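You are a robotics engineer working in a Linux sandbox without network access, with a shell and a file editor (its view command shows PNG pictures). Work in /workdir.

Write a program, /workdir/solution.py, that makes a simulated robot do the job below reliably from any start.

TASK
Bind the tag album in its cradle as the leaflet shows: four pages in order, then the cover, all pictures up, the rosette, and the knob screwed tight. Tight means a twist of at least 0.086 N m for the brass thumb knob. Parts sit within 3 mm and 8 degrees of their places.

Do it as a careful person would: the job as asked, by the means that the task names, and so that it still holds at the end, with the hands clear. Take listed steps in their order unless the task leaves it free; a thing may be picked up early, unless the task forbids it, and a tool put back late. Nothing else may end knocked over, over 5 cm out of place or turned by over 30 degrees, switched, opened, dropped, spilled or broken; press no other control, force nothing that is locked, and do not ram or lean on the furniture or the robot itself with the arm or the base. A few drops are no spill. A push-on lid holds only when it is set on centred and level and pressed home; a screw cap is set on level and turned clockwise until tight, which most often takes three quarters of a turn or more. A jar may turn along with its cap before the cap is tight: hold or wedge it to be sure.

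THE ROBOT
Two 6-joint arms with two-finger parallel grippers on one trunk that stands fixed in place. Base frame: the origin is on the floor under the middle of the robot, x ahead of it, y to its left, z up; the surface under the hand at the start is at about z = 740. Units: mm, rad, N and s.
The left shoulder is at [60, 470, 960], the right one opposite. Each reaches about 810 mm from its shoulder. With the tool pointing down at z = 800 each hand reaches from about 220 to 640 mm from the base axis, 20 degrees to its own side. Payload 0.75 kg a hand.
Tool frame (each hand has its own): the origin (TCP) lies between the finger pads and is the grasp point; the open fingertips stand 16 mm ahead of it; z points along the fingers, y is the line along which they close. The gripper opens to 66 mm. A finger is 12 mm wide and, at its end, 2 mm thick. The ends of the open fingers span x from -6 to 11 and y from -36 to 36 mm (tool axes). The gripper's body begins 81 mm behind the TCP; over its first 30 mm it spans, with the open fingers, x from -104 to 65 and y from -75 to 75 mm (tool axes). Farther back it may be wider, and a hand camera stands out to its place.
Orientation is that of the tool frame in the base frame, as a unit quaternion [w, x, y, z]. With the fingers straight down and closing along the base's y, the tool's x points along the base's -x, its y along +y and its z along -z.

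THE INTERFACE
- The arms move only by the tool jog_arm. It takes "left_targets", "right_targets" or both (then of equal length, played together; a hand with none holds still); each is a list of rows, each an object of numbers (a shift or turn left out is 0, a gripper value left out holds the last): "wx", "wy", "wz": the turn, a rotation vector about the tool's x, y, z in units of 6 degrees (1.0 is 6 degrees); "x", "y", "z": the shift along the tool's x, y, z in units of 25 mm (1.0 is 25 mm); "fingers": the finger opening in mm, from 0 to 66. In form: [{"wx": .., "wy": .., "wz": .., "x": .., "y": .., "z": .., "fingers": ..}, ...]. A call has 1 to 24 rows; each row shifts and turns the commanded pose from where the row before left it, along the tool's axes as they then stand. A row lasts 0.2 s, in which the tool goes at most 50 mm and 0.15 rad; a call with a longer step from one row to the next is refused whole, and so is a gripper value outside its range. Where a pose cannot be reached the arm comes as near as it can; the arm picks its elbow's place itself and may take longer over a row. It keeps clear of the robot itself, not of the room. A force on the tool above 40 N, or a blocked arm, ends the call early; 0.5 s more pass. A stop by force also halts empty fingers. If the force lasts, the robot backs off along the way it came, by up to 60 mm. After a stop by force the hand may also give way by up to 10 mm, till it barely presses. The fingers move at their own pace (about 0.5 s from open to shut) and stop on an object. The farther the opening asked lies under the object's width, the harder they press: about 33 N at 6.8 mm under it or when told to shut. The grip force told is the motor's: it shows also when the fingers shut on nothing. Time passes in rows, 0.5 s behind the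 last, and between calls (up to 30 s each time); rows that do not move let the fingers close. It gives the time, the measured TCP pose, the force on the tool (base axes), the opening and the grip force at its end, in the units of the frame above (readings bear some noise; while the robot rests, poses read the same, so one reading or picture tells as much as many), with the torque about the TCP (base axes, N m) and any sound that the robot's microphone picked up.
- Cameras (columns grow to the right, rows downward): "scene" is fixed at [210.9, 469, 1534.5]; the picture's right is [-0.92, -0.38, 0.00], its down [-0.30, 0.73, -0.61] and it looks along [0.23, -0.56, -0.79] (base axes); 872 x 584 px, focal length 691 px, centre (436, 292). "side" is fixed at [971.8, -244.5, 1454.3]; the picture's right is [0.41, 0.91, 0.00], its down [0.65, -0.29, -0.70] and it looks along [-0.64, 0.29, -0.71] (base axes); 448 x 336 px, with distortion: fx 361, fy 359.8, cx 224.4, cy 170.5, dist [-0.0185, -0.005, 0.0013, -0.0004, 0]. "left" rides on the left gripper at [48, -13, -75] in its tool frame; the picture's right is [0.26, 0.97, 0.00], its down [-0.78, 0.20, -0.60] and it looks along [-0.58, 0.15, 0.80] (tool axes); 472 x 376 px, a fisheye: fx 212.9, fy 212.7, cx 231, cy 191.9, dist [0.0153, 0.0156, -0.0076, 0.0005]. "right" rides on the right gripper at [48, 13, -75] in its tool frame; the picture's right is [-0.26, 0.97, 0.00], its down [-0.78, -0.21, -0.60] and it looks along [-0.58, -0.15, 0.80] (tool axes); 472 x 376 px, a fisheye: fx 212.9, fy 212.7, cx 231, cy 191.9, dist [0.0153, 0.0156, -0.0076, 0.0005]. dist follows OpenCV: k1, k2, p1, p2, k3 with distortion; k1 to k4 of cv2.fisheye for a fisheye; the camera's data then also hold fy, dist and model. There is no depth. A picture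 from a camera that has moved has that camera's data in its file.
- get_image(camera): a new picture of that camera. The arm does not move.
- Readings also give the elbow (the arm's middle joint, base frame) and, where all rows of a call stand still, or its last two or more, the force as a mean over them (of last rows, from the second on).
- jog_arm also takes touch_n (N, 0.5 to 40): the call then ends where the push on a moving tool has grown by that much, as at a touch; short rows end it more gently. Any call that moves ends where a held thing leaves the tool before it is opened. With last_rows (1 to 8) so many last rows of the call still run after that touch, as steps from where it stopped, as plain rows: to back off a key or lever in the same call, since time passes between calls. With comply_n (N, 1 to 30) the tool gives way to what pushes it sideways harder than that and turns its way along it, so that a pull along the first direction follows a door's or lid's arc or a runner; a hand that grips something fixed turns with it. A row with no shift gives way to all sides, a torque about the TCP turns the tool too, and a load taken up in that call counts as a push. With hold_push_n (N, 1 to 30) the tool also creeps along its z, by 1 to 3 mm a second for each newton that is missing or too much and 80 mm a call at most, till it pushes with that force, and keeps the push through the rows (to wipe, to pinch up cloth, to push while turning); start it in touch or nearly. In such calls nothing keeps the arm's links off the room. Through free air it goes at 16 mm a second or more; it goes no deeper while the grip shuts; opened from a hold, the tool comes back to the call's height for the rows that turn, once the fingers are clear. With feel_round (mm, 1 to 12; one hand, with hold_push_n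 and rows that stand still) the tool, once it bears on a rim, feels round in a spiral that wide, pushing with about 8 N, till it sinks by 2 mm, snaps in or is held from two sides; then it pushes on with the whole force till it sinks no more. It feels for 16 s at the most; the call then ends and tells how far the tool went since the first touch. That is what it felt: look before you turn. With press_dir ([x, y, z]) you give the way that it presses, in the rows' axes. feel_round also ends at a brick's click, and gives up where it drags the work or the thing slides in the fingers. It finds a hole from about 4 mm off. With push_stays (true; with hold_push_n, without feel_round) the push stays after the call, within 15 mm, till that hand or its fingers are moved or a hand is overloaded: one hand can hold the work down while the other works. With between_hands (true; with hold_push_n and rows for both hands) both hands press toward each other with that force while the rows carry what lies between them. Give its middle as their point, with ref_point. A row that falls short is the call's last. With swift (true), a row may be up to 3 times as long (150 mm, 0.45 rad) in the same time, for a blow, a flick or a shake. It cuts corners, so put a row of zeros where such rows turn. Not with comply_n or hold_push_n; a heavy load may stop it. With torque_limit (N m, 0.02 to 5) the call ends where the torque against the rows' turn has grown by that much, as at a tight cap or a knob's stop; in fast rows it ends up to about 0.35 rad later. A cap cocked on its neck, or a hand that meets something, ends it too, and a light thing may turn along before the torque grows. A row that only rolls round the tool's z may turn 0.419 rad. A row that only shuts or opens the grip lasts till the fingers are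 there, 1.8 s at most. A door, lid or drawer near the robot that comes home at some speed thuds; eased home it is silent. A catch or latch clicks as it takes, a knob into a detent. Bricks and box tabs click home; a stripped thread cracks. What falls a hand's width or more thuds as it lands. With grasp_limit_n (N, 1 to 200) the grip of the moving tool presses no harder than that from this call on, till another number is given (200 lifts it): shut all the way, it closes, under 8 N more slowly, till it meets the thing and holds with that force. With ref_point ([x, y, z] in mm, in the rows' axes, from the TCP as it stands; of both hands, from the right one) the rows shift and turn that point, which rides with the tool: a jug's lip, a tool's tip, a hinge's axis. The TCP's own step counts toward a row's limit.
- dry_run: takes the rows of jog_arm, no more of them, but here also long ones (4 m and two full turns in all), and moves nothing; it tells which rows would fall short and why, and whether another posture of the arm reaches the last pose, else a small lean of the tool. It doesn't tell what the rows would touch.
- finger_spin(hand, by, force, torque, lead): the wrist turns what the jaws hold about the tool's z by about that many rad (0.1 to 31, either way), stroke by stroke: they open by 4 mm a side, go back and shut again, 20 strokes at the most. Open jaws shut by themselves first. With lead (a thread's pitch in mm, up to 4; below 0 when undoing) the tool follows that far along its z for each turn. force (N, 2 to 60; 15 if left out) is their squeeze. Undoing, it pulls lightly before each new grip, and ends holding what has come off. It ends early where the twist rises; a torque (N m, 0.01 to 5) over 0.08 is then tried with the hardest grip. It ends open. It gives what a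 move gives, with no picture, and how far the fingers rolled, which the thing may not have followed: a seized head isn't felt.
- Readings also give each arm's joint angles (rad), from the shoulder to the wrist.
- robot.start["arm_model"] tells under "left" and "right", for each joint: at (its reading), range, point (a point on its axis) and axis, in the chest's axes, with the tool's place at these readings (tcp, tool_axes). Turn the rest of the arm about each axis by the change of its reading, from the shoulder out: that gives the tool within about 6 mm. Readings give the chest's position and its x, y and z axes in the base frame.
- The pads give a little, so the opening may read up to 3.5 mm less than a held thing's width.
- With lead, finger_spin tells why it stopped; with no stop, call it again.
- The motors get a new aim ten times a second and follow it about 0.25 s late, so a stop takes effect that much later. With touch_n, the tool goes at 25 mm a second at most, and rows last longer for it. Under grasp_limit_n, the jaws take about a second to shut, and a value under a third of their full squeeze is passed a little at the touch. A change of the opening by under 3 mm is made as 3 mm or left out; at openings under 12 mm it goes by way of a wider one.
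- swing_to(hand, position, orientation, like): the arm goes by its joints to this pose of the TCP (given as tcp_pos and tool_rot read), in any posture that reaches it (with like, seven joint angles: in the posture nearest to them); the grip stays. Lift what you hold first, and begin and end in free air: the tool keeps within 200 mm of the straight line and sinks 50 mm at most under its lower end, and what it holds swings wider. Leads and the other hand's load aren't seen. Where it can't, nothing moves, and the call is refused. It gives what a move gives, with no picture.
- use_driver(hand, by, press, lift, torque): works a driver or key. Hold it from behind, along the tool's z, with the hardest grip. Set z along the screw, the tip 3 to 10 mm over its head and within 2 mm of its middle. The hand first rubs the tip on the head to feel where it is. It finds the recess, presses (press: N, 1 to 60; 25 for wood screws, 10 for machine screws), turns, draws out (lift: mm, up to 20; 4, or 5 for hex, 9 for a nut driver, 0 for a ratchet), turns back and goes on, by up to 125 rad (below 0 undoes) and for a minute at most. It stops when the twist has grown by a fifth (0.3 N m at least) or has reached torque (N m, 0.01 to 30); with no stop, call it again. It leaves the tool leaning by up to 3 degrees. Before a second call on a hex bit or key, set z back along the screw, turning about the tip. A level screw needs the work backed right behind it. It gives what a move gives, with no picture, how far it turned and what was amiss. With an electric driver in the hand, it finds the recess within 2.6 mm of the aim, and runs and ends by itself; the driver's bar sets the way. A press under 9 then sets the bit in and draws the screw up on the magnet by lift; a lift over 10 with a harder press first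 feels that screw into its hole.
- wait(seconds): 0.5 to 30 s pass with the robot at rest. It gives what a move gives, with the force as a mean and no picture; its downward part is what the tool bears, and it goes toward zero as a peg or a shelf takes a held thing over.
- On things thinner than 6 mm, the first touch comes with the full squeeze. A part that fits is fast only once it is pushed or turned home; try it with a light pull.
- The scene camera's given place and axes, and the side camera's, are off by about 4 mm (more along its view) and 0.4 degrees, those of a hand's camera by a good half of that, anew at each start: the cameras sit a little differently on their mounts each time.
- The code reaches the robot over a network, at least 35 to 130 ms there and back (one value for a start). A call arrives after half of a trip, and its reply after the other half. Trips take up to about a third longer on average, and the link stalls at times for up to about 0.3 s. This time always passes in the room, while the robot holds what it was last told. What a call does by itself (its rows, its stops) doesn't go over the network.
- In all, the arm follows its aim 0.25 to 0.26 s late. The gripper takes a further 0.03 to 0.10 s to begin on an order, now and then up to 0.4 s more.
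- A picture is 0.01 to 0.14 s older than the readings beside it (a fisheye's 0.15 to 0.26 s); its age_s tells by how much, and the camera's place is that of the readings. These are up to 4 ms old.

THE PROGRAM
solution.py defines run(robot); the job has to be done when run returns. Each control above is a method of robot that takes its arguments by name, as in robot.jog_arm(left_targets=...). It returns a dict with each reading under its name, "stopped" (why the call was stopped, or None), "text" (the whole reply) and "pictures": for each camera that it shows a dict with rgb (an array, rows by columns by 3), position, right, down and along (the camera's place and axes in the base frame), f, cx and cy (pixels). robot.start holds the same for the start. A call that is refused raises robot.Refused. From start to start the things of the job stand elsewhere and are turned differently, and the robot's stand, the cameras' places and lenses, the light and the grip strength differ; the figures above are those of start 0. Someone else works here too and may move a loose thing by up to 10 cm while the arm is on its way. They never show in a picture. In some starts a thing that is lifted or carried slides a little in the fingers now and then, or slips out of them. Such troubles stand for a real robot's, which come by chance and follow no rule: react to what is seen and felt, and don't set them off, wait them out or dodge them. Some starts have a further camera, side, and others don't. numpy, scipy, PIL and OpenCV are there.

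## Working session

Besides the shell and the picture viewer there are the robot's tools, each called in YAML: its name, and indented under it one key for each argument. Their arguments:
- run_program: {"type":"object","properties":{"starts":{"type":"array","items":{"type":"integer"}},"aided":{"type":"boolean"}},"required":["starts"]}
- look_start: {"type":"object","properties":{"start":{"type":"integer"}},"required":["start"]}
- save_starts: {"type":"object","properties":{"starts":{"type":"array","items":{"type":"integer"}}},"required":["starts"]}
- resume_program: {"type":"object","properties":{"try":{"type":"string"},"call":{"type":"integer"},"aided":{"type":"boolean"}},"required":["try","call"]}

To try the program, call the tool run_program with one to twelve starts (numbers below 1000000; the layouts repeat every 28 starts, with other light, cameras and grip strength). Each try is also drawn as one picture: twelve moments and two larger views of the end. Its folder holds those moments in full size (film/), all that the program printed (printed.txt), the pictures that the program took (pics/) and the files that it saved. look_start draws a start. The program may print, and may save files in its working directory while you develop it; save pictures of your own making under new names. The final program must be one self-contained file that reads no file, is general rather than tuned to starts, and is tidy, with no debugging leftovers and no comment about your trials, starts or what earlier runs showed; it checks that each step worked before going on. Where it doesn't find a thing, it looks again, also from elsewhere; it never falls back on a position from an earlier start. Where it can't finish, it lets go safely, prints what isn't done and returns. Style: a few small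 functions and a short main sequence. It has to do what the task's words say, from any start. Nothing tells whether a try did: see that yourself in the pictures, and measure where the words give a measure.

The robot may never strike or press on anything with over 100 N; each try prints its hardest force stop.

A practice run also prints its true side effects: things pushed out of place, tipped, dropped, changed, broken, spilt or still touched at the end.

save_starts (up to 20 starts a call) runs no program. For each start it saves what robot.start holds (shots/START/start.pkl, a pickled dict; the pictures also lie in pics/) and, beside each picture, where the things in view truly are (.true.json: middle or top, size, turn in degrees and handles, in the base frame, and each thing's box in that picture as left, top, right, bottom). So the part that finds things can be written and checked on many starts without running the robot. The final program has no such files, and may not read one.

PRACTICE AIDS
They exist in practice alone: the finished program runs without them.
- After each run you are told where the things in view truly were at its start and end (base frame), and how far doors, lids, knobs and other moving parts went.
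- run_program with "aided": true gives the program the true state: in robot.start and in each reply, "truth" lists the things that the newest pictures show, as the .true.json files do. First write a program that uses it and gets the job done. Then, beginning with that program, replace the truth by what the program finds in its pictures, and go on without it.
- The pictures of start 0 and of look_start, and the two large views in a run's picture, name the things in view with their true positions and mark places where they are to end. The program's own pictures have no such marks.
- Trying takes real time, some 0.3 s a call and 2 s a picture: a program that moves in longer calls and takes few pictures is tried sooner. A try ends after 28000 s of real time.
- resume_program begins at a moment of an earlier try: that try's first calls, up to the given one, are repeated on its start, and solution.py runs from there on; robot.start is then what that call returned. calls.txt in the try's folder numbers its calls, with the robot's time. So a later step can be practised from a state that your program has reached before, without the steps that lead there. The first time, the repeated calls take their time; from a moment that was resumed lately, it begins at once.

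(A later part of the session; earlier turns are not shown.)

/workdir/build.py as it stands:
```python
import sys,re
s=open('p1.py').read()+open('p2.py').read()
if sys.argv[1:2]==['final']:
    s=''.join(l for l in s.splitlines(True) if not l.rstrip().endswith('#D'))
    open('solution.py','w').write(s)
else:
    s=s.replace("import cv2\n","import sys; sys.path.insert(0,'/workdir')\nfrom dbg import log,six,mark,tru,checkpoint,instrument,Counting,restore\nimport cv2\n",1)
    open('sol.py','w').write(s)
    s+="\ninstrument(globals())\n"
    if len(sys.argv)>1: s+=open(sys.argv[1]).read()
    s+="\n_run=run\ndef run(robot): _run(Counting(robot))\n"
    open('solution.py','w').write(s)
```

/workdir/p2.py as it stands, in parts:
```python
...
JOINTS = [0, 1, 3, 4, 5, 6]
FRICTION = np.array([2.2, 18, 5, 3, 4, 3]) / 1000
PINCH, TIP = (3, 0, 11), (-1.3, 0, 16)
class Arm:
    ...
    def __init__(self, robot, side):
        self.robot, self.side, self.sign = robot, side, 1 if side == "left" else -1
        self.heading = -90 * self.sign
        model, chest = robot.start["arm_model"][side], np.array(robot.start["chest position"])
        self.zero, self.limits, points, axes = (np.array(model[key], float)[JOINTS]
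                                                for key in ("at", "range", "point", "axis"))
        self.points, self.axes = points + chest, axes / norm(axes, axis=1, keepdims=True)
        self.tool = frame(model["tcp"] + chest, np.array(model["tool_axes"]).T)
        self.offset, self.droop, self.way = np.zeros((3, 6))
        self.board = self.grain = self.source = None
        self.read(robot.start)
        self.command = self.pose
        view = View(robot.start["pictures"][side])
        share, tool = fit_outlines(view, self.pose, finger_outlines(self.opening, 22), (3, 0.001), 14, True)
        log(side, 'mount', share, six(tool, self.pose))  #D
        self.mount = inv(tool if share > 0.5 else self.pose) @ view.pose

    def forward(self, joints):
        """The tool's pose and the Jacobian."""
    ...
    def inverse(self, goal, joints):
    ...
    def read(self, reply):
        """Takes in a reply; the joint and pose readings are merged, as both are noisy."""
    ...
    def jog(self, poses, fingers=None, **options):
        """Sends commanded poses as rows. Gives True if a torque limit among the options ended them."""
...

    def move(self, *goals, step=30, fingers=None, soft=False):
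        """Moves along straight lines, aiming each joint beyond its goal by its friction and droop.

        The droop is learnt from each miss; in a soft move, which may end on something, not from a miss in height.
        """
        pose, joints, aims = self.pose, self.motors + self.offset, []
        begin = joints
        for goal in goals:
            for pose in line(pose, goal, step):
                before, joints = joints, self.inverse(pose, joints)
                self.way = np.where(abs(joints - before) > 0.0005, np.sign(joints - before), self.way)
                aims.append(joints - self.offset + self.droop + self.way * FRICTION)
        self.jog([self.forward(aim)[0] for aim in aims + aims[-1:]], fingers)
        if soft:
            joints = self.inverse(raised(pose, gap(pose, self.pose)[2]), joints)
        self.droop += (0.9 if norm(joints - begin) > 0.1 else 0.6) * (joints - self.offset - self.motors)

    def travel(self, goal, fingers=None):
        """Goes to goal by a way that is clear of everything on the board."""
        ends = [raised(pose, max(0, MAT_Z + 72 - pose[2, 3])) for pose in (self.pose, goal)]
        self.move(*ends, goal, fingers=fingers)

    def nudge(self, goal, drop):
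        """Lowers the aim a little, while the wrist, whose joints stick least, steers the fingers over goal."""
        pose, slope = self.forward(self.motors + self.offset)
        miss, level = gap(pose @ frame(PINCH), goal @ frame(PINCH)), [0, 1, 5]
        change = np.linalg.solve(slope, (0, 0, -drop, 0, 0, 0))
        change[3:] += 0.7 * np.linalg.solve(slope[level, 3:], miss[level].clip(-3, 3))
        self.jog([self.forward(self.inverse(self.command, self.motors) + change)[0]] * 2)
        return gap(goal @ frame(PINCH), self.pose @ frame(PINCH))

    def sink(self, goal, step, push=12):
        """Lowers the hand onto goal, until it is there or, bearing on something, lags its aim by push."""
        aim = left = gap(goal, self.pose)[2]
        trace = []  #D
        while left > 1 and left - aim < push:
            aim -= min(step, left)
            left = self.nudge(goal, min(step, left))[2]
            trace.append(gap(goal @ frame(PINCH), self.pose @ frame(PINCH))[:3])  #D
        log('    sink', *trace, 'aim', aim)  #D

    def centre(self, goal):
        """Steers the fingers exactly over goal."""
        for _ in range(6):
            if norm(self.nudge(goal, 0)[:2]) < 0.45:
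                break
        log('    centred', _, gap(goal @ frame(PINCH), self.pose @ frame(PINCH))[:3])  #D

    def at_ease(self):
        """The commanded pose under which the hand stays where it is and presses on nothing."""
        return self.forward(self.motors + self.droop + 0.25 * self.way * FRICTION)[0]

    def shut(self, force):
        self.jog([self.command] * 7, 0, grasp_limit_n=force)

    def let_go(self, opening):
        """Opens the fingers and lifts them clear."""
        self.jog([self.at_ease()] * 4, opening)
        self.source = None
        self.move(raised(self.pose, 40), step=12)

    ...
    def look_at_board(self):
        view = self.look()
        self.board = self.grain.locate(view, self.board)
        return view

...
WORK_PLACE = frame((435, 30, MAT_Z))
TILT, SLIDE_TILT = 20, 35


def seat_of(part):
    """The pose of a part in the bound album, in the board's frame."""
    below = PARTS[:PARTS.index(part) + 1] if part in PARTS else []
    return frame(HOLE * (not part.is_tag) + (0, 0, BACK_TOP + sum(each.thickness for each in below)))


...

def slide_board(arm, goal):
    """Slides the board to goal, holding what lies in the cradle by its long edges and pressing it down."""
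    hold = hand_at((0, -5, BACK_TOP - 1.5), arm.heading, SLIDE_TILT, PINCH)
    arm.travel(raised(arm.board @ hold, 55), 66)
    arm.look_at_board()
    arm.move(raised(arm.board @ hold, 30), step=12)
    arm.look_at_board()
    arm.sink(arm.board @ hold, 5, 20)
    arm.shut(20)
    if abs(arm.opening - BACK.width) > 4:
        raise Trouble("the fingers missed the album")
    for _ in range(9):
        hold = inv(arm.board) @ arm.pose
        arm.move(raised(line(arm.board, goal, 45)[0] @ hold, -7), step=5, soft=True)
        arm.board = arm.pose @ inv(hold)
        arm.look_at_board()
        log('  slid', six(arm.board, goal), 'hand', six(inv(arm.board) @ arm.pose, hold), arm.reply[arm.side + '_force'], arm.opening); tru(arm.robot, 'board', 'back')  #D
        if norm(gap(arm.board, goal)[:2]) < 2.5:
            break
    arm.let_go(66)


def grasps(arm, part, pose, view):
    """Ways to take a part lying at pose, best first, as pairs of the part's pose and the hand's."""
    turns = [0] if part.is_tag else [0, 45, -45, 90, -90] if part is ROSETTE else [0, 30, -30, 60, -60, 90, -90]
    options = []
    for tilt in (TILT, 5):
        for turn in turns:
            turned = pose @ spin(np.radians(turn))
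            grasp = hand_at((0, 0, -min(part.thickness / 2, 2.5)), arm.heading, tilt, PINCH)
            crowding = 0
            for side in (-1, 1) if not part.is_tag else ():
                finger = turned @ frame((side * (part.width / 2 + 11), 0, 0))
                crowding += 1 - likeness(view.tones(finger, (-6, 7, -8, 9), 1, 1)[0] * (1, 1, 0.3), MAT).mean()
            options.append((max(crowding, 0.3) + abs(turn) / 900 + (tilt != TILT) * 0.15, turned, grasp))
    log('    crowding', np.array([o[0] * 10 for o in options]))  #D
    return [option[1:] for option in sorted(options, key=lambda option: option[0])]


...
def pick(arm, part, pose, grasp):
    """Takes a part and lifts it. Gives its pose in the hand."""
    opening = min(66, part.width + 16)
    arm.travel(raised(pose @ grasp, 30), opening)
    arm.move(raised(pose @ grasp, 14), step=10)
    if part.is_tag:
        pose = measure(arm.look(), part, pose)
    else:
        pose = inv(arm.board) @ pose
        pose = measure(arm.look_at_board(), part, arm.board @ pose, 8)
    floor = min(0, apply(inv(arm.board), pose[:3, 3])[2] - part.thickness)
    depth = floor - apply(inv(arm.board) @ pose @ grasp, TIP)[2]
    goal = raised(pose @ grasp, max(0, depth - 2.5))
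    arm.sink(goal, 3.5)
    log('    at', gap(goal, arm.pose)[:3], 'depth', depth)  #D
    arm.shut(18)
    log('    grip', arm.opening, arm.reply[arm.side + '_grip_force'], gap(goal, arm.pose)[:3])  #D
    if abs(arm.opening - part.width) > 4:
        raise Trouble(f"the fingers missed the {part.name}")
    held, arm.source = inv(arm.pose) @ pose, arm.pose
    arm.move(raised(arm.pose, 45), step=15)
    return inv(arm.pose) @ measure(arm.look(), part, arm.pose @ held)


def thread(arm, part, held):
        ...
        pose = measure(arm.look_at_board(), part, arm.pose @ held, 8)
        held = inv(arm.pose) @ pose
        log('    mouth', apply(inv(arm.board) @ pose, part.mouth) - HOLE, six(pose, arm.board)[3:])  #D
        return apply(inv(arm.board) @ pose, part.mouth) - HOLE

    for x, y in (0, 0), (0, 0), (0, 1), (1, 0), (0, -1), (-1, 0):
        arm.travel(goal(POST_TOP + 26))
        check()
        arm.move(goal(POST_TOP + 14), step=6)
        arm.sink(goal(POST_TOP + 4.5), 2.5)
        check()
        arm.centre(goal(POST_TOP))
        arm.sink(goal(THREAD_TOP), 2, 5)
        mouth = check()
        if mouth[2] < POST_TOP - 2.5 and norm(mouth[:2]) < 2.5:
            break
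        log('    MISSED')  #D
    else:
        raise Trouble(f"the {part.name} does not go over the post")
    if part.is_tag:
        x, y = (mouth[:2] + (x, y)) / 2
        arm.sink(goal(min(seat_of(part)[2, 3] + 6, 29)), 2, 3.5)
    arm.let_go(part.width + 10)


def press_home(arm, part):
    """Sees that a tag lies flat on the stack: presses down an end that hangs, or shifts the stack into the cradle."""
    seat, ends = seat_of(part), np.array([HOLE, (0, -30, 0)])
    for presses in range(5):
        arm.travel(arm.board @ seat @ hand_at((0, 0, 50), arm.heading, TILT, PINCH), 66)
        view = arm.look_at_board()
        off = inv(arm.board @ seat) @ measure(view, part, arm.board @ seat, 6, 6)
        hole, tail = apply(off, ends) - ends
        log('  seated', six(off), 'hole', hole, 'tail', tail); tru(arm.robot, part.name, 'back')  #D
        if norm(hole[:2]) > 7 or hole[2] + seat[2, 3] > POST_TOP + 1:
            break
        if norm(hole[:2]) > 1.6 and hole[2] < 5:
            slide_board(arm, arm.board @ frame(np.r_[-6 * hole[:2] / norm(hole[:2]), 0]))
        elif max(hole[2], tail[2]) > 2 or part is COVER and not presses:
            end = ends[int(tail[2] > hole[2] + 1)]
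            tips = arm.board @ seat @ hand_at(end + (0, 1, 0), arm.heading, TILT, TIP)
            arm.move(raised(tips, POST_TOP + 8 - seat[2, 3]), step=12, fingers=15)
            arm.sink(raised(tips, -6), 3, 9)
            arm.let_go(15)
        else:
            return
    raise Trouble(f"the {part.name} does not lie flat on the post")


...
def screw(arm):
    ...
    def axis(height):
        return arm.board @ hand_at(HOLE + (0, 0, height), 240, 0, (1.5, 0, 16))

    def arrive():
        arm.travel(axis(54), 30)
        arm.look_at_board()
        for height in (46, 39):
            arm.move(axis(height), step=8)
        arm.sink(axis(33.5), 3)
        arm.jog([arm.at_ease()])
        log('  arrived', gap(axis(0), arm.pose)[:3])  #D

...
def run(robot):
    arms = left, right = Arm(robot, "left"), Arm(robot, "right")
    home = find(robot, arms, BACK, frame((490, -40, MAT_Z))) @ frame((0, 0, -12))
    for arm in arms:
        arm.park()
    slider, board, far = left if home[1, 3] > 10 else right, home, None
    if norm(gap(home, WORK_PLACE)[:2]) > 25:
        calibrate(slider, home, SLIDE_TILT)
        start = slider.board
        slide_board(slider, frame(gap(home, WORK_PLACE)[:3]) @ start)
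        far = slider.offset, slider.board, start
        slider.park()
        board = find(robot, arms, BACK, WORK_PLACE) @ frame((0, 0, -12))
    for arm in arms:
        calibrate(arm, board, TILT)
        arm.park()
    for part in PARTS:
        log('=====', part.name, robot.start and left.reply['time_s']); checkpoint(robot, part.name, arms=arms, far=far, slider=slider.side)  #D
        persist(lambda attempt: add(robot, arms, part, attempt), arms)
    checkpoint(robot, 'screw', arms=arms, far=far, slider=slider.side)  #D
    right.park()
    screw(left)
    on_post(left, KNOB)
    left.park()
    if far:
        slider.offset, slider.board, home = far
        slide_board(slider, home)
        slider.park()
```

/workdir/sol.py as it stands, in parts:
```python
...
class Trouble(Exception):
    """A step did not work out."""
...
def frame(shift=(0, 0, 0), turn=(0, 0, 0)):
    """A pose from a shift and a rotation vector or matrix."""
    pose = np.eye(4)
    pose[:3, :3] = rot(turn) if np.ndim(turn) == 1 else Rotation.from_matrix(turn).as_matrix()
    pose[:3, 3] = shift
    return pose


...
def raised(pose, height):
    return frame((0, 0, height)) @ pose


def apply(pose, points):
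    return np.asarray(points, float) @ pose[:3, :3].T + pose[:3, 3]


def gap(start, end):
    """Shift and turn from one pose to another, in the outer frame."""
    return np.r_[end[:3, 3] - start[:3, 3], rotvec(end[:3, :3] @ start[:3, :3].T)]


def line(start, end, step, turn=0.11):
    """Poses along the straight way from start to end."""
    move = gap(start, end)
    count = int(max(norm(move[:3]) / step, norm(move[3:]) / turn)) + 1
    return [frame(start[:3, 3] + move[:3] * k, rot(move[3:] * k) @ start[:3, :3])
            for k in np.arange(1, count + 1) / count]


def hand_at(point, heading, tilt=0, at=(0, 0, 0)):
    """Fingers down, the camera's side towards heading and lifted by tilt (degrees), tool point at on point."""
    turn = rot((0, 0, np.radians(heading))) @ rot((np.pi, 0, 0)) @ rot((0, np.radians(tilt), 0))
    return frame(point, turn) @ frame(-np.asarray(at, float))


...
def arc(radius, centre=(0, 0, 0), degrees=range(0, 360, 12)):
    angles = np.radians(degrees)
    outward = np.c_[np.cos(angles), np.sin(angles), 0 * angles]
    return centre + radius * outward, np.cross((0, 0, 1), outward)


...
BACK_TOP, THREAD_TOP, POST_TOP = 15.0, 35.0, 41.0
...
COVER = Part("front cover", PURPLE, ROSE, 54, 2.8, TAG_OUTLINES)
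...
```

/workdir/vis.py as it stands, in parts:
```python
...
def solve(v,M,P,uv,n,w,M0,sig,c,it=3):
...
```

```bash
cd /workdir; cat > lg.sh <<'E'
#!/bin/bash
# lg.sh RUN [sed range] : compact log
grep -v "^    grain\|^    measure\|crowding\|^checkpoint" runs/$1/log.txt | sed -e 's/  */ /g' -e 's/\[ /[/g' -e 's/ \]/]/g' -e 's/\.0\b//g' | sed -n "${2:-p}" | cut -c1-${3:-230}
E
chmod +x lg.sh; ./lg.sh 019_start5; ./lg.sh 019_start0;  ./lg.sh 019_start11 '1,/blue/p' | head -75
```

```text
left mount 0.90 [1.7 -1.1 3. 0. 0. 0.]
right mount 0.82 [-1.5 -1.3 2.5 0. 0. -0.]
 find back cover scene 0.84 [52. -68. 12. 0. 0. 0.]
 levelled [-0.1 -0.3 0.2 -0.2 -0.4 -0.1]
right offsets [16.5 5.5 -0.4 -15.6 5.5 1.1] board [-3.3 -3.9 -0. 0. -0. -0.]
 sink [0.9 1.3 28.4] [-0.1 -0.1 21.4] [-1.6 -1.6 14.9] [0. 0.1 11.6] [0.8 0.1 8.2] [-0.4 -0.7 2.2] [-0.5 -0.6 -0.2] aim 1.20
left mount 0.80 [-0.5 1.1 -1. 0. 0. -0.]
right mount 0.86 [4.8 -0.5 2. 0. 0. -0.]
 find back cover scene 0.83 [20. 18. 12. 0. 0. 0.]
 levelled [-0.3 0.6 0.4 -0.4 -1.2 0.1]
right offsets [-37.8 8.4 -15. 72. 19.6 0.3] board [-9.8 2.8 0. -0. -0. -0.3]
 sink [0.1 -1.2 28.5] [0.2 0.8 25.2] [-0.6 -0.1 19.3] [-2.3 -1.5 11.6] [0.1 -0.7 8.] [0.4 0.7 5.1] [0.3 0.8 -0.] aim -1.41
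left mount 0.80 [-0.3 -2.8 2.2 -0. 0. 0.]
right mount 0.78 [5.1 -0.7 2.8 0. 0. -0.]
 find back cover scene 0.82 [56. 62. 12. 0. 0. 0.]
 levelled [-0.7 -0. 0.3 0.4 -0.6 0.]
left offsets [8.2 5.4 -7.2 15.3 1.7 10.2] board [-7. 6.7 0. -0. -0. 0.]
 sink [-0.7 -0.2 25.6] [-2. 1. 19.3] [1. -0.2 17.2] [0.3 0.7 10.7] [-0.8 0.9 6.7] [-0.2 -0. 2.4] [-0.6 0.3 -1.9] aim 1.51
 slid [87.7 -1.4 0.1 -0. -0.1 0.7] hand [0. 1.3 -1.8 1.1 0.3 0.5] [23.1, -10.3, -4.9] 53.00
 T ('back cove', [519, 41, 776], -89, 2) ('project b', [491, 41, 762], -89, 0)
 slid [46.7 1.1 0.2 0. -0.1 1.] hand [0.7 0. -1. 0. 0.2 0.] [18.4, -7.9, -5.2] 53.00
 T ('back cove', [478, 43, 777], -89, 2) ('project b', [449, 42, 762], -89, 0)
 slid [23.9 1.2 0.2 0.1 -0. 0.8] hand [0.6 -0. -1. 0.1 0.3 0.1] [19.3, -7.1, -5.2] 53.00
 T ('back cove', [455, 43, 778], -89, 2) ('project b', [427, 42, 762], -89, 0)
 slid [0.6 0.2 0.1 0.1 -0.1 -0.6] hand [-0. 1.1 -1.5 0.1 -0.1 -1.5] [17.6, -6.6, -4.5] 53.00
 T ('back cove', [431, 43, 780], -89, 1) ('project b', [403, 42, 762], -91, 0)
 find back cover scene 0.47 [44. -98. 12. 0. 0. -18.]
 find back cover side 0.80 [-16. 18. 12. 0. 0. 15.]
 levelled [-1.3 1.1 -0.9 -1.3 -1.4 0.1]
left offsets [-7.8 4.1 5.8 13.1 -8.9 31.2] board [4.1 0.3 0. -0. 0. -0.2]
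 levelled [-0.1 0.6 0. -0.5 0.6 0.1]
right offsets [39.9 17.2 -15.8 -62.9 -42. -75.2] board [2.4 3.4 0. -0. 0. -0.3]
===== pink page 64.70
 find pink page scene 0.30 [-178. -206. 12. -0. -0. 0.]
 find pink page side 0.81 [-136. -172. 12. 0. -0. -18.]
 sink [0.4 -1.5 9.6] [0.1 -0.6 6.8] [-0.8 -0. 3.1] [-1.4 -0.5 -1.1] aim 0.66
 at [-1.3 -0.5 -1.1] depth -4.13
 grip 53.20 14.80 [0.3 0.6 -0.8]
 mouth [-0.4 -0.7 60.9] [-2.3 0.2 -0.2]
 sink [-1. -0. 4.9] [-0.2 -0.1 2.1] [0.1 0. 1.5] [-0. -0.2 -0.4] aim 0.84
 mouth [0.2 -0.3 44.8] [-2.3 0.1 -0.3]
 centred 0 [-0.2 0.2 2.2]
 sink [-0.1 0.3 7.7] [-0.1 0.4 7.3] [-0. 0.4 7.2] [0.4 0.9 7.] aim 0.24
 mouth [0.3 0.9 41.9] [-1.9 -0.2 0.2]
 MISSED
 mouth [-1.8 -1.5 60.7] [-2.3 0.4 0.1]
 sink [0.9 0.2 11.5] [0.5 -0.5 9.3] [0. -1. 4.7] [-1. -0.7 0.3] aim 4.35
 mouth [-1. -0.3 46.] [-2. 0.6 -0.1]
 centred 2 [-0.1 -0.1 2.3]
 sink [-0.3 -0.4 7.4] [0.4 0.6 7.5] [0.9 1. 7.2] [1. 0.4 6.2] aim 0.26
 mouth [1.3 0.3 41.3] [-1.6 -0.2 -0.1]
 MISSED
 mouth [-2.3 -1.5 53.] [-2.9 1.1 -0.2]
 sink [0.3 1.7 13.4] [0.8 1.2 13.5] [0.6 0.9 13.5] [-0.8 -0.7 9.6] [-0.5 -0.1 10.5] [-0.2 0.5 11.5] [0.1 0.9 11.8] aim -2.84
 mouth [0.4 1.9 57.9] [-1.6 -0.8 -0.1]
 centred 3 [-0.1 0.4 17.6]
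 sink [-0.2 0.4 22.3] [-0.5 -0. 19.3] [-0.5 0. 19.2] [0. 0.2 19.2] [0.3 0.4 19.2] aim 13.62
 mouth [0.9 1.5 54.6] [-1.7 -1.1 -0.1]
 MISSED
 mouth [2. 2. 76.8] [-1.5 -0.5 0.]
 sink [-0.8 -1.5 5.9] [0.6 0. 5.9] [1.1 0.5 5.5] [-1.3 -1. -3.2] aim 3.05
 mouth [-0. -0.8 41.7] [-2. 0.4 0.2]
 centred 2 [0.3 0. 0.8]
 sink [-0.3 -0.4 4.7] [0.7 0.6 5.5] [0.9 0.7 5.6] [0.7 0.5 3.5] [0.3 -0.1 2.2] aim -3.27
 mouth [1.3 -0.3 37.1] [-1.8 0.2 -0.]
 sink [0.5 0.1 12.7] [-1.3 -0.1 8.1] [-0.8 -0.2 6.1] [-0.6 -0.3 5.2] [-0.4 0.5 1.] [-0.7 0.5 0.9] aim 2.37
 seated [0.6 0.1 -0.4 0.7 1. -0.7] hole [1.1 0. 0.2] tail [0.3 0.1 -0.7]
 T ('ag page', [422, 47, 766], -78, 2) ('back cove', [422, 47, 777], -78, 2)
===== green page 64.70
 find green page scene 0.64 [130. 144. 12. -0. -0. -12.]
 sink [-2. 0.1 10.] [0.8 -0. 5.3] [0.7 -0.1 3.5] [-1.5 0.2 -1.9] aim 0.17
 at [-1.4 0.2 -1.9] depth -3.10
 grip 53.00 16.20 [-1.4 0.3 -2.5]
 mouth [-0. -1.1 69.6] [-2.1 -0.7 -0.4]
 sink [0.8 0.2 6.4] [0.5 1. 3.8] [-0.5 0.1 1.5] [0.9 -0.5 1.6] [1. -0.5 0.4] aim 0.12
 mouth [0.4 -0.9 45.7] [-2.4 0.3 0.2]
 centred 5 [-0.1 0.5 1.7]
 sink [-0.1 0.6 7.2] [0.2 -2.1 7.9] [1.1 -2.4 7.4] aim 1.72
 mouth [0.3 -2.4 42.1] [-2.1 0.1 0.1]
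 MISSED
 mouth [1.5 1.5 64.1] [-1.4 -0.3 0.1]
 sink [0.7 -0.8 8.2] [0.5 -0.8 6.8] [0.7 0.9 3.5] [-0.4 -0.2 1.5] [-0.7 -0.1 0.2] aim -0.26
 mouth [-0.5 -0.1 45.7] [-1.9 0.6 -0.1]
 centred 3 [0.1 0.4 3.1]
 sink [0.8 0.2 9.1] [-0.5 0.2 7.4] [-0.7 0.2 5.9] [0.6 -1.3 6.] [-0. -0.8 3.4] [0.2 -0.5 2.] [0.5 -0.9 0.9] aim -4.89
 mouth [0.1 -0.8 42.1] [5.8 -0.1 0.]
 MISSED
```

```bash
cd /workdir; ./lg.sh 019_start10 '1,/front cover/p' 190 | grep -v "^ at\|^ grip\|^ find"
```

```text
left mount 0.86 [0.4 2.6 3.2 -0. 0. 0.]
right mount 0.80 [1.2 -1.4 2.1 -0. 0. 0.]
 levelled [0.2 0.1 -0.1 0.3 -0.2 0.]
left offsets [-9.5 5.9 -4.9 2.6 -6.3 -26.6] board [-3.1 -3.9 0. 0. -0. 0.2]
 levelled [-0.1 0.4 -0.2 -0.9 -0.5 0.3]
right offsets [-15.1 4.8 -11.9 55.6 -15.2 30.6] board [-4.6 -6.3 0. -0. -0. 0.1]
===== pink page 19.60
 sink [-1.1 -0.6 8.5] [0.5 0.3 5.8] [0.1 -0.1 1.4] [0.4 -0. -0.] aim 0.56
 mouth [-0.8 0.3 60.2] [-2.3 -0.1 -0.1]
 sink [0.6 -0.8 5.6] [0.5 -1.1 4.] [-1.9 -0.8 -1.2] aim 1.45
 mouth [-2.1 -0.5 44.1] [-2.1 0.8 0.4]
 centred 4 [0.2 -0.2 3.3]
 sink [0.4 -0.1 9.3] [1.1 0.2 9.] [1.4 0.3 8.3] [-0.1 -0.1 4.2] [-0.4 -0.5 2.9] [-0.3 -0.4 0.4] aim -2.65
 mouth [-0.1 0.1 34.] [-2.1 0.8 -0.1]
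 sink [-0.7 -0.9 7.2] [-0.9 -0.4 7.3] [-0.9 -0.3 6.6] [0.3 0.7 5.8] [0.6 1.2 5.6] aim 0.51
 seated [0. 0.6 -0.6 0.3 0.4 0.3] hole [-0.2 0.6 -0.4] tail [0.2 0.6 -0.8]
 T ('ag page', [444, 36, 764], -90, 0) ('back cove', [444, 35, 774], -90, 0)
===== green page 19.60
 sink [-0.5 0.2 10.3] [-1.2 1.1 5.5] [0.5 0.5 2.] [1. -0.4 1.9] [0.6 -0.5 0.9] aim 0.38
 mouth [1.5 2.9 71.3] [-1.7 -0.3 0.1]
 sink [0.9 -2.3 9.9] [-1.3 -0.8 3.6] [-0.8 0.4 1.5] [-0.5 0.5 -1.4] aim 1.55
 mouth [-0.2 0.4 44.4] [-1.3 -0.1 -0.3]
 centred 0 [-0. -0.1 2.8]
 sink [0.4 -0.3 8.8] [1. -0.5 7.5] [0.7 -0.6 5.5] [0.8 -0.7 5.3] [1.1 -1.2 5.1] aim -1.17
 mouth [1.2 -1.1 41.] [-1. -0.5 -0.1]
 MISSED
 mouth [1. -2.2 64.1] [-1.7 0. -0.1]
 sink [-0.2 -0.8 8.9] [0. -0.5 8.] [1.2 0.2 6.1] [0.3 1.2 3.2] [-1. 1.8 -1.7] aim 1.82
 mouth [-0.7 1.7 44.1] [-1.6 0.4 -0.]
 centred 2 [-0. -0. 2.5]
 sink [-0.4 0.2 8.2] [0.1 0.1 7.5] [-0.5 0.2 4.1] [-1.2 0.7 1.5] [0.1 0.1 0.6] aim -0.95
 mouth [0.2 0.1 35.2] [-2. 0.1 -0.1]
 sink [0.3 0.1 8.6] [0.2 0.1 6.7] [0.9 -0.5 6.2] [0.9 -0.6 5.] aim 1.24
 seated [0.6 0.4 -0.2 0.1 -0.1 -0.1] hole [0.6 0.4 -0.1] tail [0.5 0.4 -0.2]
 T ('tag page', [445, 35, 767], -90, 0) ('back cove', [444, 35, 774], -90, 0)
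===== blue page 150.00
 sink [0.5 1.1 9.9] [1.9 0.8 8.4] [0.6 0.4 4.4] [-0.6 -0.6 0.9] aim -1.03
 mouth [5. -1.1 68.1] [-2. -0.1 -0.1]
 sink [-0.8 0.1 6.9] [0.1 1.6 6.5] [0. 0.8 5.6] [0.1 0.8 5.9] [0.7 1.2 5.2] [-0.3 -0.2 0.6] aim -8.30
 mouth [-0.4 -0.1 46.4] [-1.8 -0.6 -0.1]
 centred 0 [-0.3 -0.3 5.1]
 sink [-0.2 -0.1 11.6] [-0.2 0.1 11.9] [-0.1 0.3 12.1] aim 5.11
 mouth [0.1 0.3 47.6] [-1.8 -0.9 0.1]
 MISSED
 mouth [-3.1 -1.7 56.6] [-2.9 0.4 0.]
 sink [-0.5 -0.5 8.4] [-0.1 -0.1 8.3] [0.5 0.7 8.2] [0.7 0.5 5.8] [1.3 1. 4.3] [0.3 0.4 1.9] [0.3 0.3 1.1] [0.2 0. 0.6] aim -5.67
 mouth [-0.1 0.2 45.7] [-1.8 -0. -0.]
 centred 5 [0.3 0.2 1.7]
 sink [0.3 0.3 6.1] [0.4 -0.2 4.2] [-0.2 -0.7 1.1] [-0.5 -0.7 -0.4] aim 0.59
 mouth [-0.4 -1. 34.7] [-2. 0.3 -0.1]
 sink [-0.5 -0.1 6.] [0. 0.3 3.3] [0.9 1.1 3.1] [0.3 0.2 -0.6] aim -1.78
 seated [-0.1 0.3 -0.6 -0.1 -0. -0.2] hole [0. 0.3 -0.6] tail [-0.2 0.3 -0.5]
 T ('ag page', [444, 36, 769], -90, 0) ('back cove', [444, 36, 774], -90, 0)
===== yellow page 155.50
 sink [1. 0.2 10.1] [-1. 0.3 6.3] [-1.7 0.7 1.6] [0.3 0. 0.3] aim 0.58
 mouth [-1.2 1.8 65.3] [-0.8 -0.2 0.4]
 sink [0.5 -1.4 8.3] [0.3 -0.3 5.7] [0.8 0.6 3.3] [0.8 0.8 1.2] [-0.6 0.7 -2.] aim -0.02
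 mouth [-0.9 0.3 43.3] [-2. 0.7 0.1]
 centred 2 [0.2 0.3 1.5]
 sink [0.4 0.2 7.2] [0.4 0. 5.9] [0.2 -0.5 5.7] [0.5 -0.9 5.5] aim -0.53
 mouth [0.1 -0.7 38.5] [-2.3 0.4 0.1]
 sink [-0.5 -0.2 6.9] [-0.4 -0.1 4.] [-0.4 0.3 1.6] [-1.1 0.7 -0.9] aim 2.07
 seated [-0.3 0.3 2.7 3.4 0.2 0.6] hole [-0.8 0.2 5.3] tail [0. 0.3 0.9]
 T (' tag page', [444, 35, 775], -89, 3) ('back cove', [444, 35, 774], -90, 0)
 sink [0.5 -1.2 32.7] [0.9 -1.3 32.9] [2.1 -0.3 32.2] [1.8 -0.8 32.5] aim 21.91
 seated [-0.3 0.3 2.8 3.5 0.3 0.6] hole [-0.7 0.2 5.4] tail [0. 0.3 0.9]
 T (' tag page', [444, 35, 775], -89, 3) ('back cove', [444, 35, 774], -90, 0)
 sink [1.2 -1.8 28.8] [-0. -0.9 28.2] [1.6 -0.1 27.9] [2.4 -1.4 28.6] aim 16.66
 seated [-0.3 0.2 2.8 3.6 0.2 0.6] hole [-0.7 0.1 5.5] tail [0. 0.3 0.9]
 T (' tag page', [444, 35, 775], -89, 3) ('back cove', [444, 35, 774], -90, 0)
 sink [0.3 0.1 26.5] [0.3 0.4 26.7] [0.5 -1.5 27.7] [2. -0.7 27.5] aim 16.62
 seated [-0.3 0.3 2.7 3.4 0.3 0.6] hole [-0.7 0.2 5.4] tail [0. 0.3 0.9]
 T (' tag page', [444, 35, 775], -89, 3) ('back cove', [444, 35, 774], -90, 0)
 sink [1.8 -1.2 29.4] [0.6 -1. 29.] [0.7 -0.8 29.] [0.7 -0.4 27.9] aim 17.56
 seated [-0.3 0.3 2.7 3.3 0.3 0.6] hole [-0.8 0.2 5.3] tail [0. 0.3 1.]
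 T (' tag page', [444, 35, 775], -89, 3) ('back cove', [444, 35, 774], -90, 0)
 sink [1.3 -0. 28.1] [1.1 -0.4 28.4] [1.4 -0.6 28.6] aim 19.49
TROUBLE the yellow page does not lie flat on the post
 sink [1.2 -5.1 12.1] [-0.5 -3.7 6.7] [1. -2.4 4.6] [0. -0.6 0.6] aim -0.48
 mouth [2.9 -2.1 68.5] [-2.6 -0.2 -0.1]
 sink [-0.1 0.1 12.5] [-0. -0.1 10.3] [-0.3 -0.2 7.6] [-0.4 -0.3 5.] [-0.2 -0.5 2.3] [-0.4 -0.4 -0.2] aim 0.55
 mouth [-0.4 -0.7 44.7] [-2.2 -0.3 -0.1]
 centred 5 [0.8 0. -0.5]
 sink [-0.8 0.4 5.2] [-1.1 0.6 4.3] [1.1 -0.8 4.6] aim -0.52
 mouth [1.2 -1.1 38.9] [-2.1 -0.9 -0.]
 MISSED
 mouth [-2.9 1.9 64.3] [-1.6 0.4 0.1]
 sink [1. -0.5 9.6] [1.7 -1.4 10.1] [1.1 -0.2 6.5] [0.9 -0.6 6.3] [-0.4 -0.7 3.1] [-1.3 0.8 -1.6] aim -2.13
 mouth [-1.1 0.5 43.7] [-2. 0.9 0.]
 centred 5 [0.5 0. 2.1]
 sink [0.3 0. 7.3] [-0.2 -0. 5.6] [-0.4 -0.1 4.] [0.2 0.5 1.7] [-0.8 -0.1 -0.6] aim -1.58
 mouth [-1.1 -0. 34.1] [-2. 1. -0.]
 sink [-0.6 -0.1 3.3] [1.2 -0.3 1.7] [0. 0.4 -1.2] aim -0.57
 seated [-0.4 0.3 2.7 3.4 0.4 0.] hole [-0.4 0.2 5.3] tail [-0.4 0.3 0.9]
 T (' tag page', [444, 35, 775], -90, 3) ('back cove', [444, 35, 774], -90, 0)
 sink [1.4 -0.8 32.8] [1.4 -1.1 33.1] [1.2 -1.1 33.2] [0.7 -0.6 32.5] aim 21.58
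 seated [-0.4 0.3 2.7 3.3 0.4 0.] hole [-0.4 0.3 5.3] tail [-0.4 0.4 1.]
 T (' tag page', [444, 35, 775], -90, 3) ('back cove', [444, 35, 774], -90, 0)
 sink [-0.1 -0.6 26.] [-0. 0.1 25.9] [0.6 -0.2 26.1] [2.4 -1.1 26.5] aim 15.37
 seated [-0.4 0.3 2.7 3.5 0.4 0.] hole [-0.4 0.2 5.4] tail [-0.4 0.3 0.9]
 T (' tag page', [444, 35, 775], -90, 3) ('back cove', [444, 35, 774], -90, 0)
 sink [1.6 -1.2 28.3] [0.7 -1.1 27.7] [0.4 -0.9 27.7] [1.3 0.1 27.2] aim 16.60
 seated [-0.4 0.3 2.7 3.4 0.2 0.] hole [-0.4 0.3 5.3] tail [-0.4 0.4 1.]
 T (' tag page', [444, 35, 775], -90, 3) ('back cove', [444, 35, 774], -90, 0)
 sink [2.3 -1.6 28.3] [1.2 -1.1 27.9] [-0.4 0.3 26.3] [0.3 1. 26.2] [1. -0.5 26.9] aim 14.35
 seated [-0.4 0.3 2.7 3.4 0.3 0.] hole [-0.4 0.2 5.3] tail [-0.4 0.4 0.9]
 T (' tag page', [444, 35, 775], -90, 3) ('back cove', [444, 35, 774], -90, 0)
 sink [1.4 -1.2 27.7] [1.5 -0.9 27.6] [0.6 0.2 26.2] [0.5 0.2 26.2] aim 15.37
TROUBLE the yellow page does not lie flat on the post
 sink [0.4 -0.3 13.3] [-0.1 0.6 9.5] [0.2 0.7 7.4] [-0.7 0.6 3.2] [0.9 -0.3 1.5] [0.6 -0.1 0.2] aim -1.79
 mouth [2. -4. 67.9] [-2.3 -0.6 -0.]
 sink [0.3 -0.2 12.8] [-0.2 0.3 9.2] [-0.7 1. 5.4] [-1. 0.7 1.8] [-0. 0.2 2.1] [1.8 -0.8 0.9] aim 2.30
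 mouth [1.8 -1.1 45.6] [-2.7 -0.3 0.1]
 centred 5 [0.2 0.4 2.3]
 sink [0.5 0.1 8.1] [-0.9 0.5 5.8] [-1.2 0. 3.6] [-1.3 0.2 0.6] aim 0.30
 mouth [-0.7 0.1 35.2] [-2.5 0.5 -0.1]
 sink [-0.3 0.6 3.6] [1.3 -0.4 1.9] [1.3 -0.4 1.6] [1.3 -0.4 1.4] [1. -0.3 0.5] aim -2.40
 seated [-0. -0.5 -0.5 0.2 0.4 -0.2] hole [0.1 -0.5 -0.3] tail [-0.1 -0.5 -0.6]
 T (' tag page', [443, 36, 772], -90, 0) ('back cove', [443, 36, 774], -90, 0)
===== front cover 565.60
```

```bash
cd /workdir; ./lg.sh 019_start10 '/= rosette/,$p' 170 | grep -v "^ find" | awk '/^ T/{print; next}{print}' | sed -e "s/'//g" -e 's/(back cove, /(b /' | head -120
```

```text
===== rosette 619.40
 crossing [-99.9 -59.6 11.6]
 sink [-0.1 -0.2 9.7] [0.9 -0.7 6.9] [1.3 -1.6 4.3] [1. -1.2 2.1] [-0.6 1.4 -2.6] aim -3.23
 at [-0.4 1.1 -2.6] depth -4.49
 grip 24.20 16.10 [0.5 0.1 -3.1]
 mouth [2.7 -2.6 68.3] [-0.6 0. 0.1]
 sink [0.9 -0.5 11.2] [0.3 0.3 8.4] [-0.8 -0.3 6.4] [-0.6 -0.1 4.6] [-0.4 0. 1.6] [0.2 0.2 -1.3] aim 0.74
 mouth [0.1 -0.1 43.6] [0.2 0.1 -0.3]
 centred 2 [-0.1 -0.1 1.3]
 sink [0.4 -0.6 7.3] [0.9 -0.8 6.3] [0.9 -0.8 6.1] [0.8 -0.6 6.3] aim -0.63
 mouth [0.8 -0.7 41.4] [0.1 -0.2 0.4]
 MISSED
 mouth [-1.9 1.2 65.2] [0.2 0.4 0.7]
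 sink [0.5 -0.3 9.] [1.7 -1. 8.4] [0.1 -0.4 4.4] [1.5 -1.2 3.7] [1.7 -1.4 3.4] [-1. 0.8 -3.] aim -3.59
 mouth [-0.8 0.2 42.4] [0.5 0.7 -0.7]
 centred 2 [-0. -0.3 1.1]
 sink [-0.3 -0.6 7.1] [-0.3 -0.5 6.1] [0.8 -0.7 5.6] [0.4 -0.3 1.6] [1.3 -0.4 0.9] aim -2.42
 mouth [1.1 -0.2 35.7] [0.4 0.7 0.7]
 crossing [0.3 43.9 29.8]
 on post [0.5 -0.6 -0.2 0. 0. -0.4]
 T (e washer, [443, 80, 777], -45, 0)
===== knob 689.40
 crossing [-112.6 -14.7 10.6]
 sink [-0.8 -0.5 10.4] [-0.1 -0.7 7.2] [0.4 -0.9 3.5] [0.8 -1.2 1.] aim -0.22
 at [0.7 -1.3 1.] depth -2.33
 grip 18.00 17.00 [0.6 -2. 0.8]
 mouth [-0.4 -1.9 70.9] [-0.2 -0.1 0.4]
 sink [2. -0.2 7.1] [1.5 -0.3 5.2] [0. 0.8 2.6] [0.1 0.8 -0.2] aim -0.55
 mouth [-0.4 0.4 44.2] [-0.3 0.6 0.]
 centred 5 [0.8 -0.6 0.5]
 sink [-0.4 0.1 6.1] [1.3 -1. 6.] [0.2 -0.1 3.7] [-0.3 0.1 1.9] [-0.7 0.5 -0.4] aim -3.49
 mouth [-0.8 0.4 34.4] [-0.1 0.9 0.1]
 crossing [0. 44.2 45.3]
 on post [0.2 0. 4.3 0. 0. -0.]
 T (thumb kno, [443, 80, 788], 152, 0)
 sink [0.7 -0.5 4.8] [-0.6 0.6 0.7] aim 0.28
 arrived [-0.7 1. 35.1]
 stroke 0.13 0.04 False turn 2.99 [0.6 -1.9 34.6] 18.00 22.30
 T (e washer, [443, 80, 777], -45, 1) (thumb kno, [444, 80, 788], -18, 0) (b [443, 36, 774], -91, 0)
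 stroke 0.13 0.04 False turn 2.99 [0.6 0.1 34.] 17.50 23.10
 T (e washer, [443, 80, 777], -45, 0) (thumb kno, [443, 80, 787], 174, 0) (b [443, 36, 774], -90, 0)
 stroke 0.13 0.04 False turn 2.99 [1.1 0. 33.2] 17.50 21.40
 T (e washer, [444, 81, 777], -45, 1) (thumb kno, [444, 81, 787], 1, 1) (b [443, 37, 775], -91, 1)
 stroke 0.13 0.04 False turn 2.99 [0.9 -0.6 33.2] 18.00 22.60
 T (e washer, [443, 80, 777], -45, 0) (thumb kno, [444, 81, 786], -170, 0) (b [443, 37, 774], -91, 0)
 stroke 0.13 0.04 False turn 2.99 [0.9 -0.2 33.8] 18.00 22.40
 T (e washer, [443, 81, 777], -45, 1) (thumb kno, [444, 81, 787], 22, 1) (b [444, 37, 775], -90, 1)
 stroke 0.13 0.04 False turn 2.99 [0.8 0. 33.5] 17.50 23.80
 T (e washer, [443, 81, 777], -46, 0) (thumb kno, [444, 81, 786], -149, 0) (b [443, 37, 775], -91, 0)
 stroke 0.13 0.04 False turn 2.99 [0.9 0.3 32.5] 17.50 22.80
 T (e washer, [443, 81, 777], -46, 0) (thumb kno, [444, 81, 786], 39, 0) (b [443, 37, 775], -91, 0)
 stroke 0.13 0.04 False turn 2.99 [1.1 -0.2 33.2] 18.00 23.30
 T (e washer, [443, 81, 778], -45, 1) (thumb kno, [444, 81, 786], -131, 1) (b [443, 37, 775], -91, 1)
 stroke 0.13 0.04 False turn 2.99 [0.7 -0.8 33.8] 17.80 22.60
 T (e washer, [443, 81, 777], -46, 0) (thumb kno, [444, 81, 785], 62, 0) (b [443, 37, 774], -91, 0)
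 stroke 0.13 0.04 False turn 2.99 [1.2 -0.2 34.3] 17.20 24.10
 T (e washer, [443, 80, 777], -46, 0) (thumb kno, [444, 80, 784], -110, 0) (b [443, 36, 774], -91, 0)
 stroke 0.13 0.04 False turn 2.99 [1.1 -0.5 35.2] 17.80 21.60
 T (e washer, [444, 80, 777], -46, 0) (thumb kno, [444, 80, 784], 80, 0) (b [443, 36, 775], -91, 0)
 stroke 0.13 0.04 False turn 2.99 [0.9 -0.9 35.] 18.00 22.60
 T (e washer, [444, 80, 777], -46, 0) (thumb kno, [444, 81, 784], -91, 0) (b [443, 37, 775], -91, 0)
 stroke 0.13 0.04 True turn 2.01 [1. -0. 34.4] 17.20 23.50
 T (e washer, [444, 80, 777], -46, 0) (thumb kno, [444, 80, 783], 159, 0) (b [443, 36, 774], -91, 0)
 stroke 0.01 0.16 False turn 0.18 [1.4 3.2 33.5] 17.20 28.90
 T (e washer, [442, 81, 777], -45, 0) (thumb kno, [442, 81, 784], 156, 0) (b [442, 37, 775], -90, 0)
 stroke 0.01 0.10 False turn 0.18 [2.5 3. 33.9] 17.80 28.50
 T (e washer, [443, 81, 777], -46, 0) (thumb kno, [443, 81, 783], 146, 0) (b [443, 37, 775], -91, 0)
 stroke 0.13 0.04 True turn 0.03 [2.4 2.3 34.2] 17.80 22.10
 T (e washer, [443, 80, 777], -45, 0) (thumb kno, [443, 80, 783], 140, 0) (b [443, 36, 775], -90, 0)
 stroke 0.01 0.16 False turn 0.18 [2.8 2.7 36.6] 17.50 29.40
 T (e washer, [444, 80, 777], -47, 0) (thumb kno, [443, 81, 784], 130, 0) (b [443, 37, 775], -91, 0)
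 stroke 0.01 0.10 True turn 0.03 [1.9 2.6 36.6] 17.20 29.20
 T (e washer, [443, 81, 777], -46, 1) (thumb kno, [443, 81, 784], 130, 1) (b [443, 37, 775], -91, 1)
 crossing [0.7 44.1 40.5]
 on post [1.2 0.3 -0.2 0.1 -0.4 0.2]
 T (thumb kno, [443, 81, 783], 130, 0)
```

```bash
cd /workdir; python3 - <<'E'
s=open('p2.py').read()
def rep(a,b,cnt=1):
    global s
    assert s.count(a)>=1,a
    s=s.replace(a,b,cnt)
def between(a,b,new):
    global s
    i=s.index(a); j=s.index(b,i); s=s[:i]+new+s[j:]
rep("FRICTION = np.array([2.2, 18, 5, 3, 4, 3])","FRICTION = np.array([2.2, 20, 5, 3, 4, 3])")
rep("        self.board = self.grain = self.source = None\n","        self.friction, self.sliding = FRICTION, False\n        self.board = self.grain = self.source = None\n")
between("    def move(self","    def travel(",'''    def move(self, *goals, step=30, fingers=None):
        """Moves along straight lines, aiming each joint beyond its goal by the droop and friction it has shown."""
        pose, joints, aims = self.pose, self.motors + self.offset, []
        for goal in goals:
            for pose in line(pose, goal, step):
                before, joints = joints, self.inverse(pose, joints)
                self.way = np.where(abs(joints - before) > 0.0005, np.sign(joints - before), self.way)
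                aims.append(joints - self.offset + self.droop + self.way * self.friction)
        self.sliding = False
        self.jog([self.forward(aim)[0] for aim in aims + aims[-1:]], fingers)
        miss = joints - self.offset - self.motors
        self.droop += 0.5 * miss
        self.friction = (self.friction + 0.25 * self.way * miss).clip(0.5 * FRICTION, 1.5 * FRICTION)
        log('    move', gap(goal, self.pose)[:3], 'miss', miss * 1000, 'way', self.way[1], 'droop', self.droop[1:3] * 1000, 'fr', self.friction[1:3] * 1000)  #D

''')
between("    def nudge(self","    def centre(",'''    def nudge(self, goal, drop):
        """Lowers the aim a little by the shoulder, while the wrist steers the fingers over goal. Gives the miss.

        The other joints rest, as they would move in jerks.
        """
        pose, slope = self.forward(self.motors + self.offset)
        miss = gap(pose @ frame(PINCH), goal @ frame(PINCH)).clip(-3, 3)
        wanted = 0.7 * miss[0], 0.7 * miss[1], -drop, 0.7 * miss[5]
        aim = self.inverse(self.command, self.motors)
        aim[[1, 3, 4, 5]] += np.linalg.solve(slope[np.ix_([0, 1, 2, 5], [1, 3, 4, 5])], wanted)
        self.jog([self.forward(aim)[0]] * 2)
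        return gap(goal @ frame(PINCH), self.pose @ frame(PINCH))

    def sink(self, goal, step, push=8):
        """Lowers the hand onto goal, until it is there or, bearing on something, lags its aim by push."""
        left, lag, shoulder = gap(goal, self.pose)[2], 0, self.motors[1]
        trace = []  #D
        while left > 1 and lag < (push if self.sliding else 36):
            drop = min(step, left) if self.sliding else 4
            before, left = left, self.nudge(goal, drop)[2]
            lag = max(0, lag + drop - before + left)
            if not self.sliding and self.motors[1] > shoulder + 0.0015:
                self.sliding, lag = True, 0
                trace.append('|')  #D
            trace.append(gap(goal @ frame(PINCH), self.pose @ frame(PINCH))[:3])  #D
        log('    sink', *trace, 'lag', lag)  #D

''')
rep("0.25 * self.way * FRICTION","0.25 * self.way * self.friction")
between("def slide_board(","def grasps(",'''def slide_board(arm, goal, top):
    """Slides the board to goal by the near pin of its cradle, held above the top tag."""
    def hold(board, height=0):
        return hand_at(apply(board, PIN + (0, 0, max(22, top + 0.5) + height)), arm.heading, SLIDE_TILT, TIP)

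    arm.travel(hold(arm.board, 45), 26)
    arm.look_at_board()
    arm.move(hold(arm.board, 20), step=12)
    arm.look_at_board()
    arm.sink(hold(arm.board), 4)
    arm.shut(200)
    log('  pin', arm.opening, arm.reply[arm.side + '_grip_force'])  #D
    if not 3 < arm.opening < 11:
        raise Trouble("the fingers missed the cradle's pin")
    for _ in range(12):
        before = arm.pose
        arm.move(raised(line(hold(arm.board), hold(goal), 35)[0], -2), step=5)
        arm.board = frame(gap(before, arm.pose)[:3] * (1, 1, 0)) @ arm.board
        arm.look_at_board()
        log('  slid', six(arm.board, goal), 'hand', six(arm.pose, hold(arm.board)), gap(hold(arm.board), arm.pose)[:3], arm.reply[arm.side + '_force'], arm.opening); tru(arm.robot, 'board', 'back')  #D
        if norm(gap(hold(arm.board), hold(goal))[:2]) < 4:
            break
    arm.let_go(26)


''')
rep("TILT, SLIDE_TILT = 20, 35","TILT, SLIDE_TILT = 20, 35\nPIN = np.array([-31.5, -40, 0])")
rep("slide_board(slider, frame(gap(home, WORK_PLACE)[:3]) @ start)","slide_board(slider, frame(gap(home, WORK_PLACE)[:3]) @ start, BACK_TOP)")
rep("slide_board(slider, home)","slide_board(slider, home, seat_of(COVER)[2, 3])")
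rep("arm.sink(goal(THREAD_TOP), 2, 5)","arm.sink(goal(THREAD_TOP), 2, 7)")
rep("arm.sink(goal(min(seat_of(part)[2, 3] + 6, 29)), 2, 3.5)","arm.sink(goal(max(seat_of(part)[2, 3] + 2.5, 24)), 2, 5)")
rep("arm.move(goal(POST_TOP + 14), step=6)","arm.move(goal(POST_TOP + 16), step=6)")
rep("arm.move(raised(pose @ grasp, 14), step=10)","arm.move(raised(pose @ grasp, 16), step=10)")
rep("arm.travel(raised(pose @ grasp, 30), opening)","arm.travel(raised(pose @ grasp, 35), opening)")
between("        if norm(hole[:2]) > 1.6 and","    raise Trouble(f\"the {part.name} does not lie flat",'''        if norm(hole[:2]) < 1.6 and max(hole[2], tail[2]) < 1.8 and (presses or part is not COVER):
            return
        end = int(tail[2] > hole[2] + 1)
        shift = (hole, tail)[end] * (1, 1, 0)
        tips = arm.board @ seat @ hand_at(ends[end] + shift + (0, 1, -4), arm.heading, TILT, TIP)
        arm.move(raised(tips, POST_TOP + 14 - seat[2, 3]), step=12, fingers=15)
        arm.sink(tips, 3, 6)
        arm.jog([frame(point - shift) @ arm.command for point in [*arc(3.5, degrees=range(0, 540, 45))[0], 0]])
        log('    wiggled', gap(tips, arm.pose)[:3], arm.reply[arm.side + '_force'])  #D
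        arm.let_go(15)
''')
rep('''        for height in (46, 39):
            arm.move(axis(height), step=8)
''','''        arm.move(axis(48), step=8)
''')
rep("arm.travel(axis(54), 30)","arm.travel(axis(62), 30)")
open('p2.py','w').write(s)
E
sed -i 's/\^    grain\\|/^    grain\\|^    move\\|/' lg.sh; cat lg.sh; python3 build.py
```

```text
#!/bin/bash
# lg.sh RUN [sed range] : compact log
grep -v "^    grain\|^    move\|^    measure\|crowding\|^checkpoint" runs/$1/log.txt | sed -e 's/  */ /g' -e 's/\[ /[/g' -e 's/ \]/]/g' -e 's/\.0\b//g' | sed -n "${2:-p}" | cut -c1-${3:-230}
```

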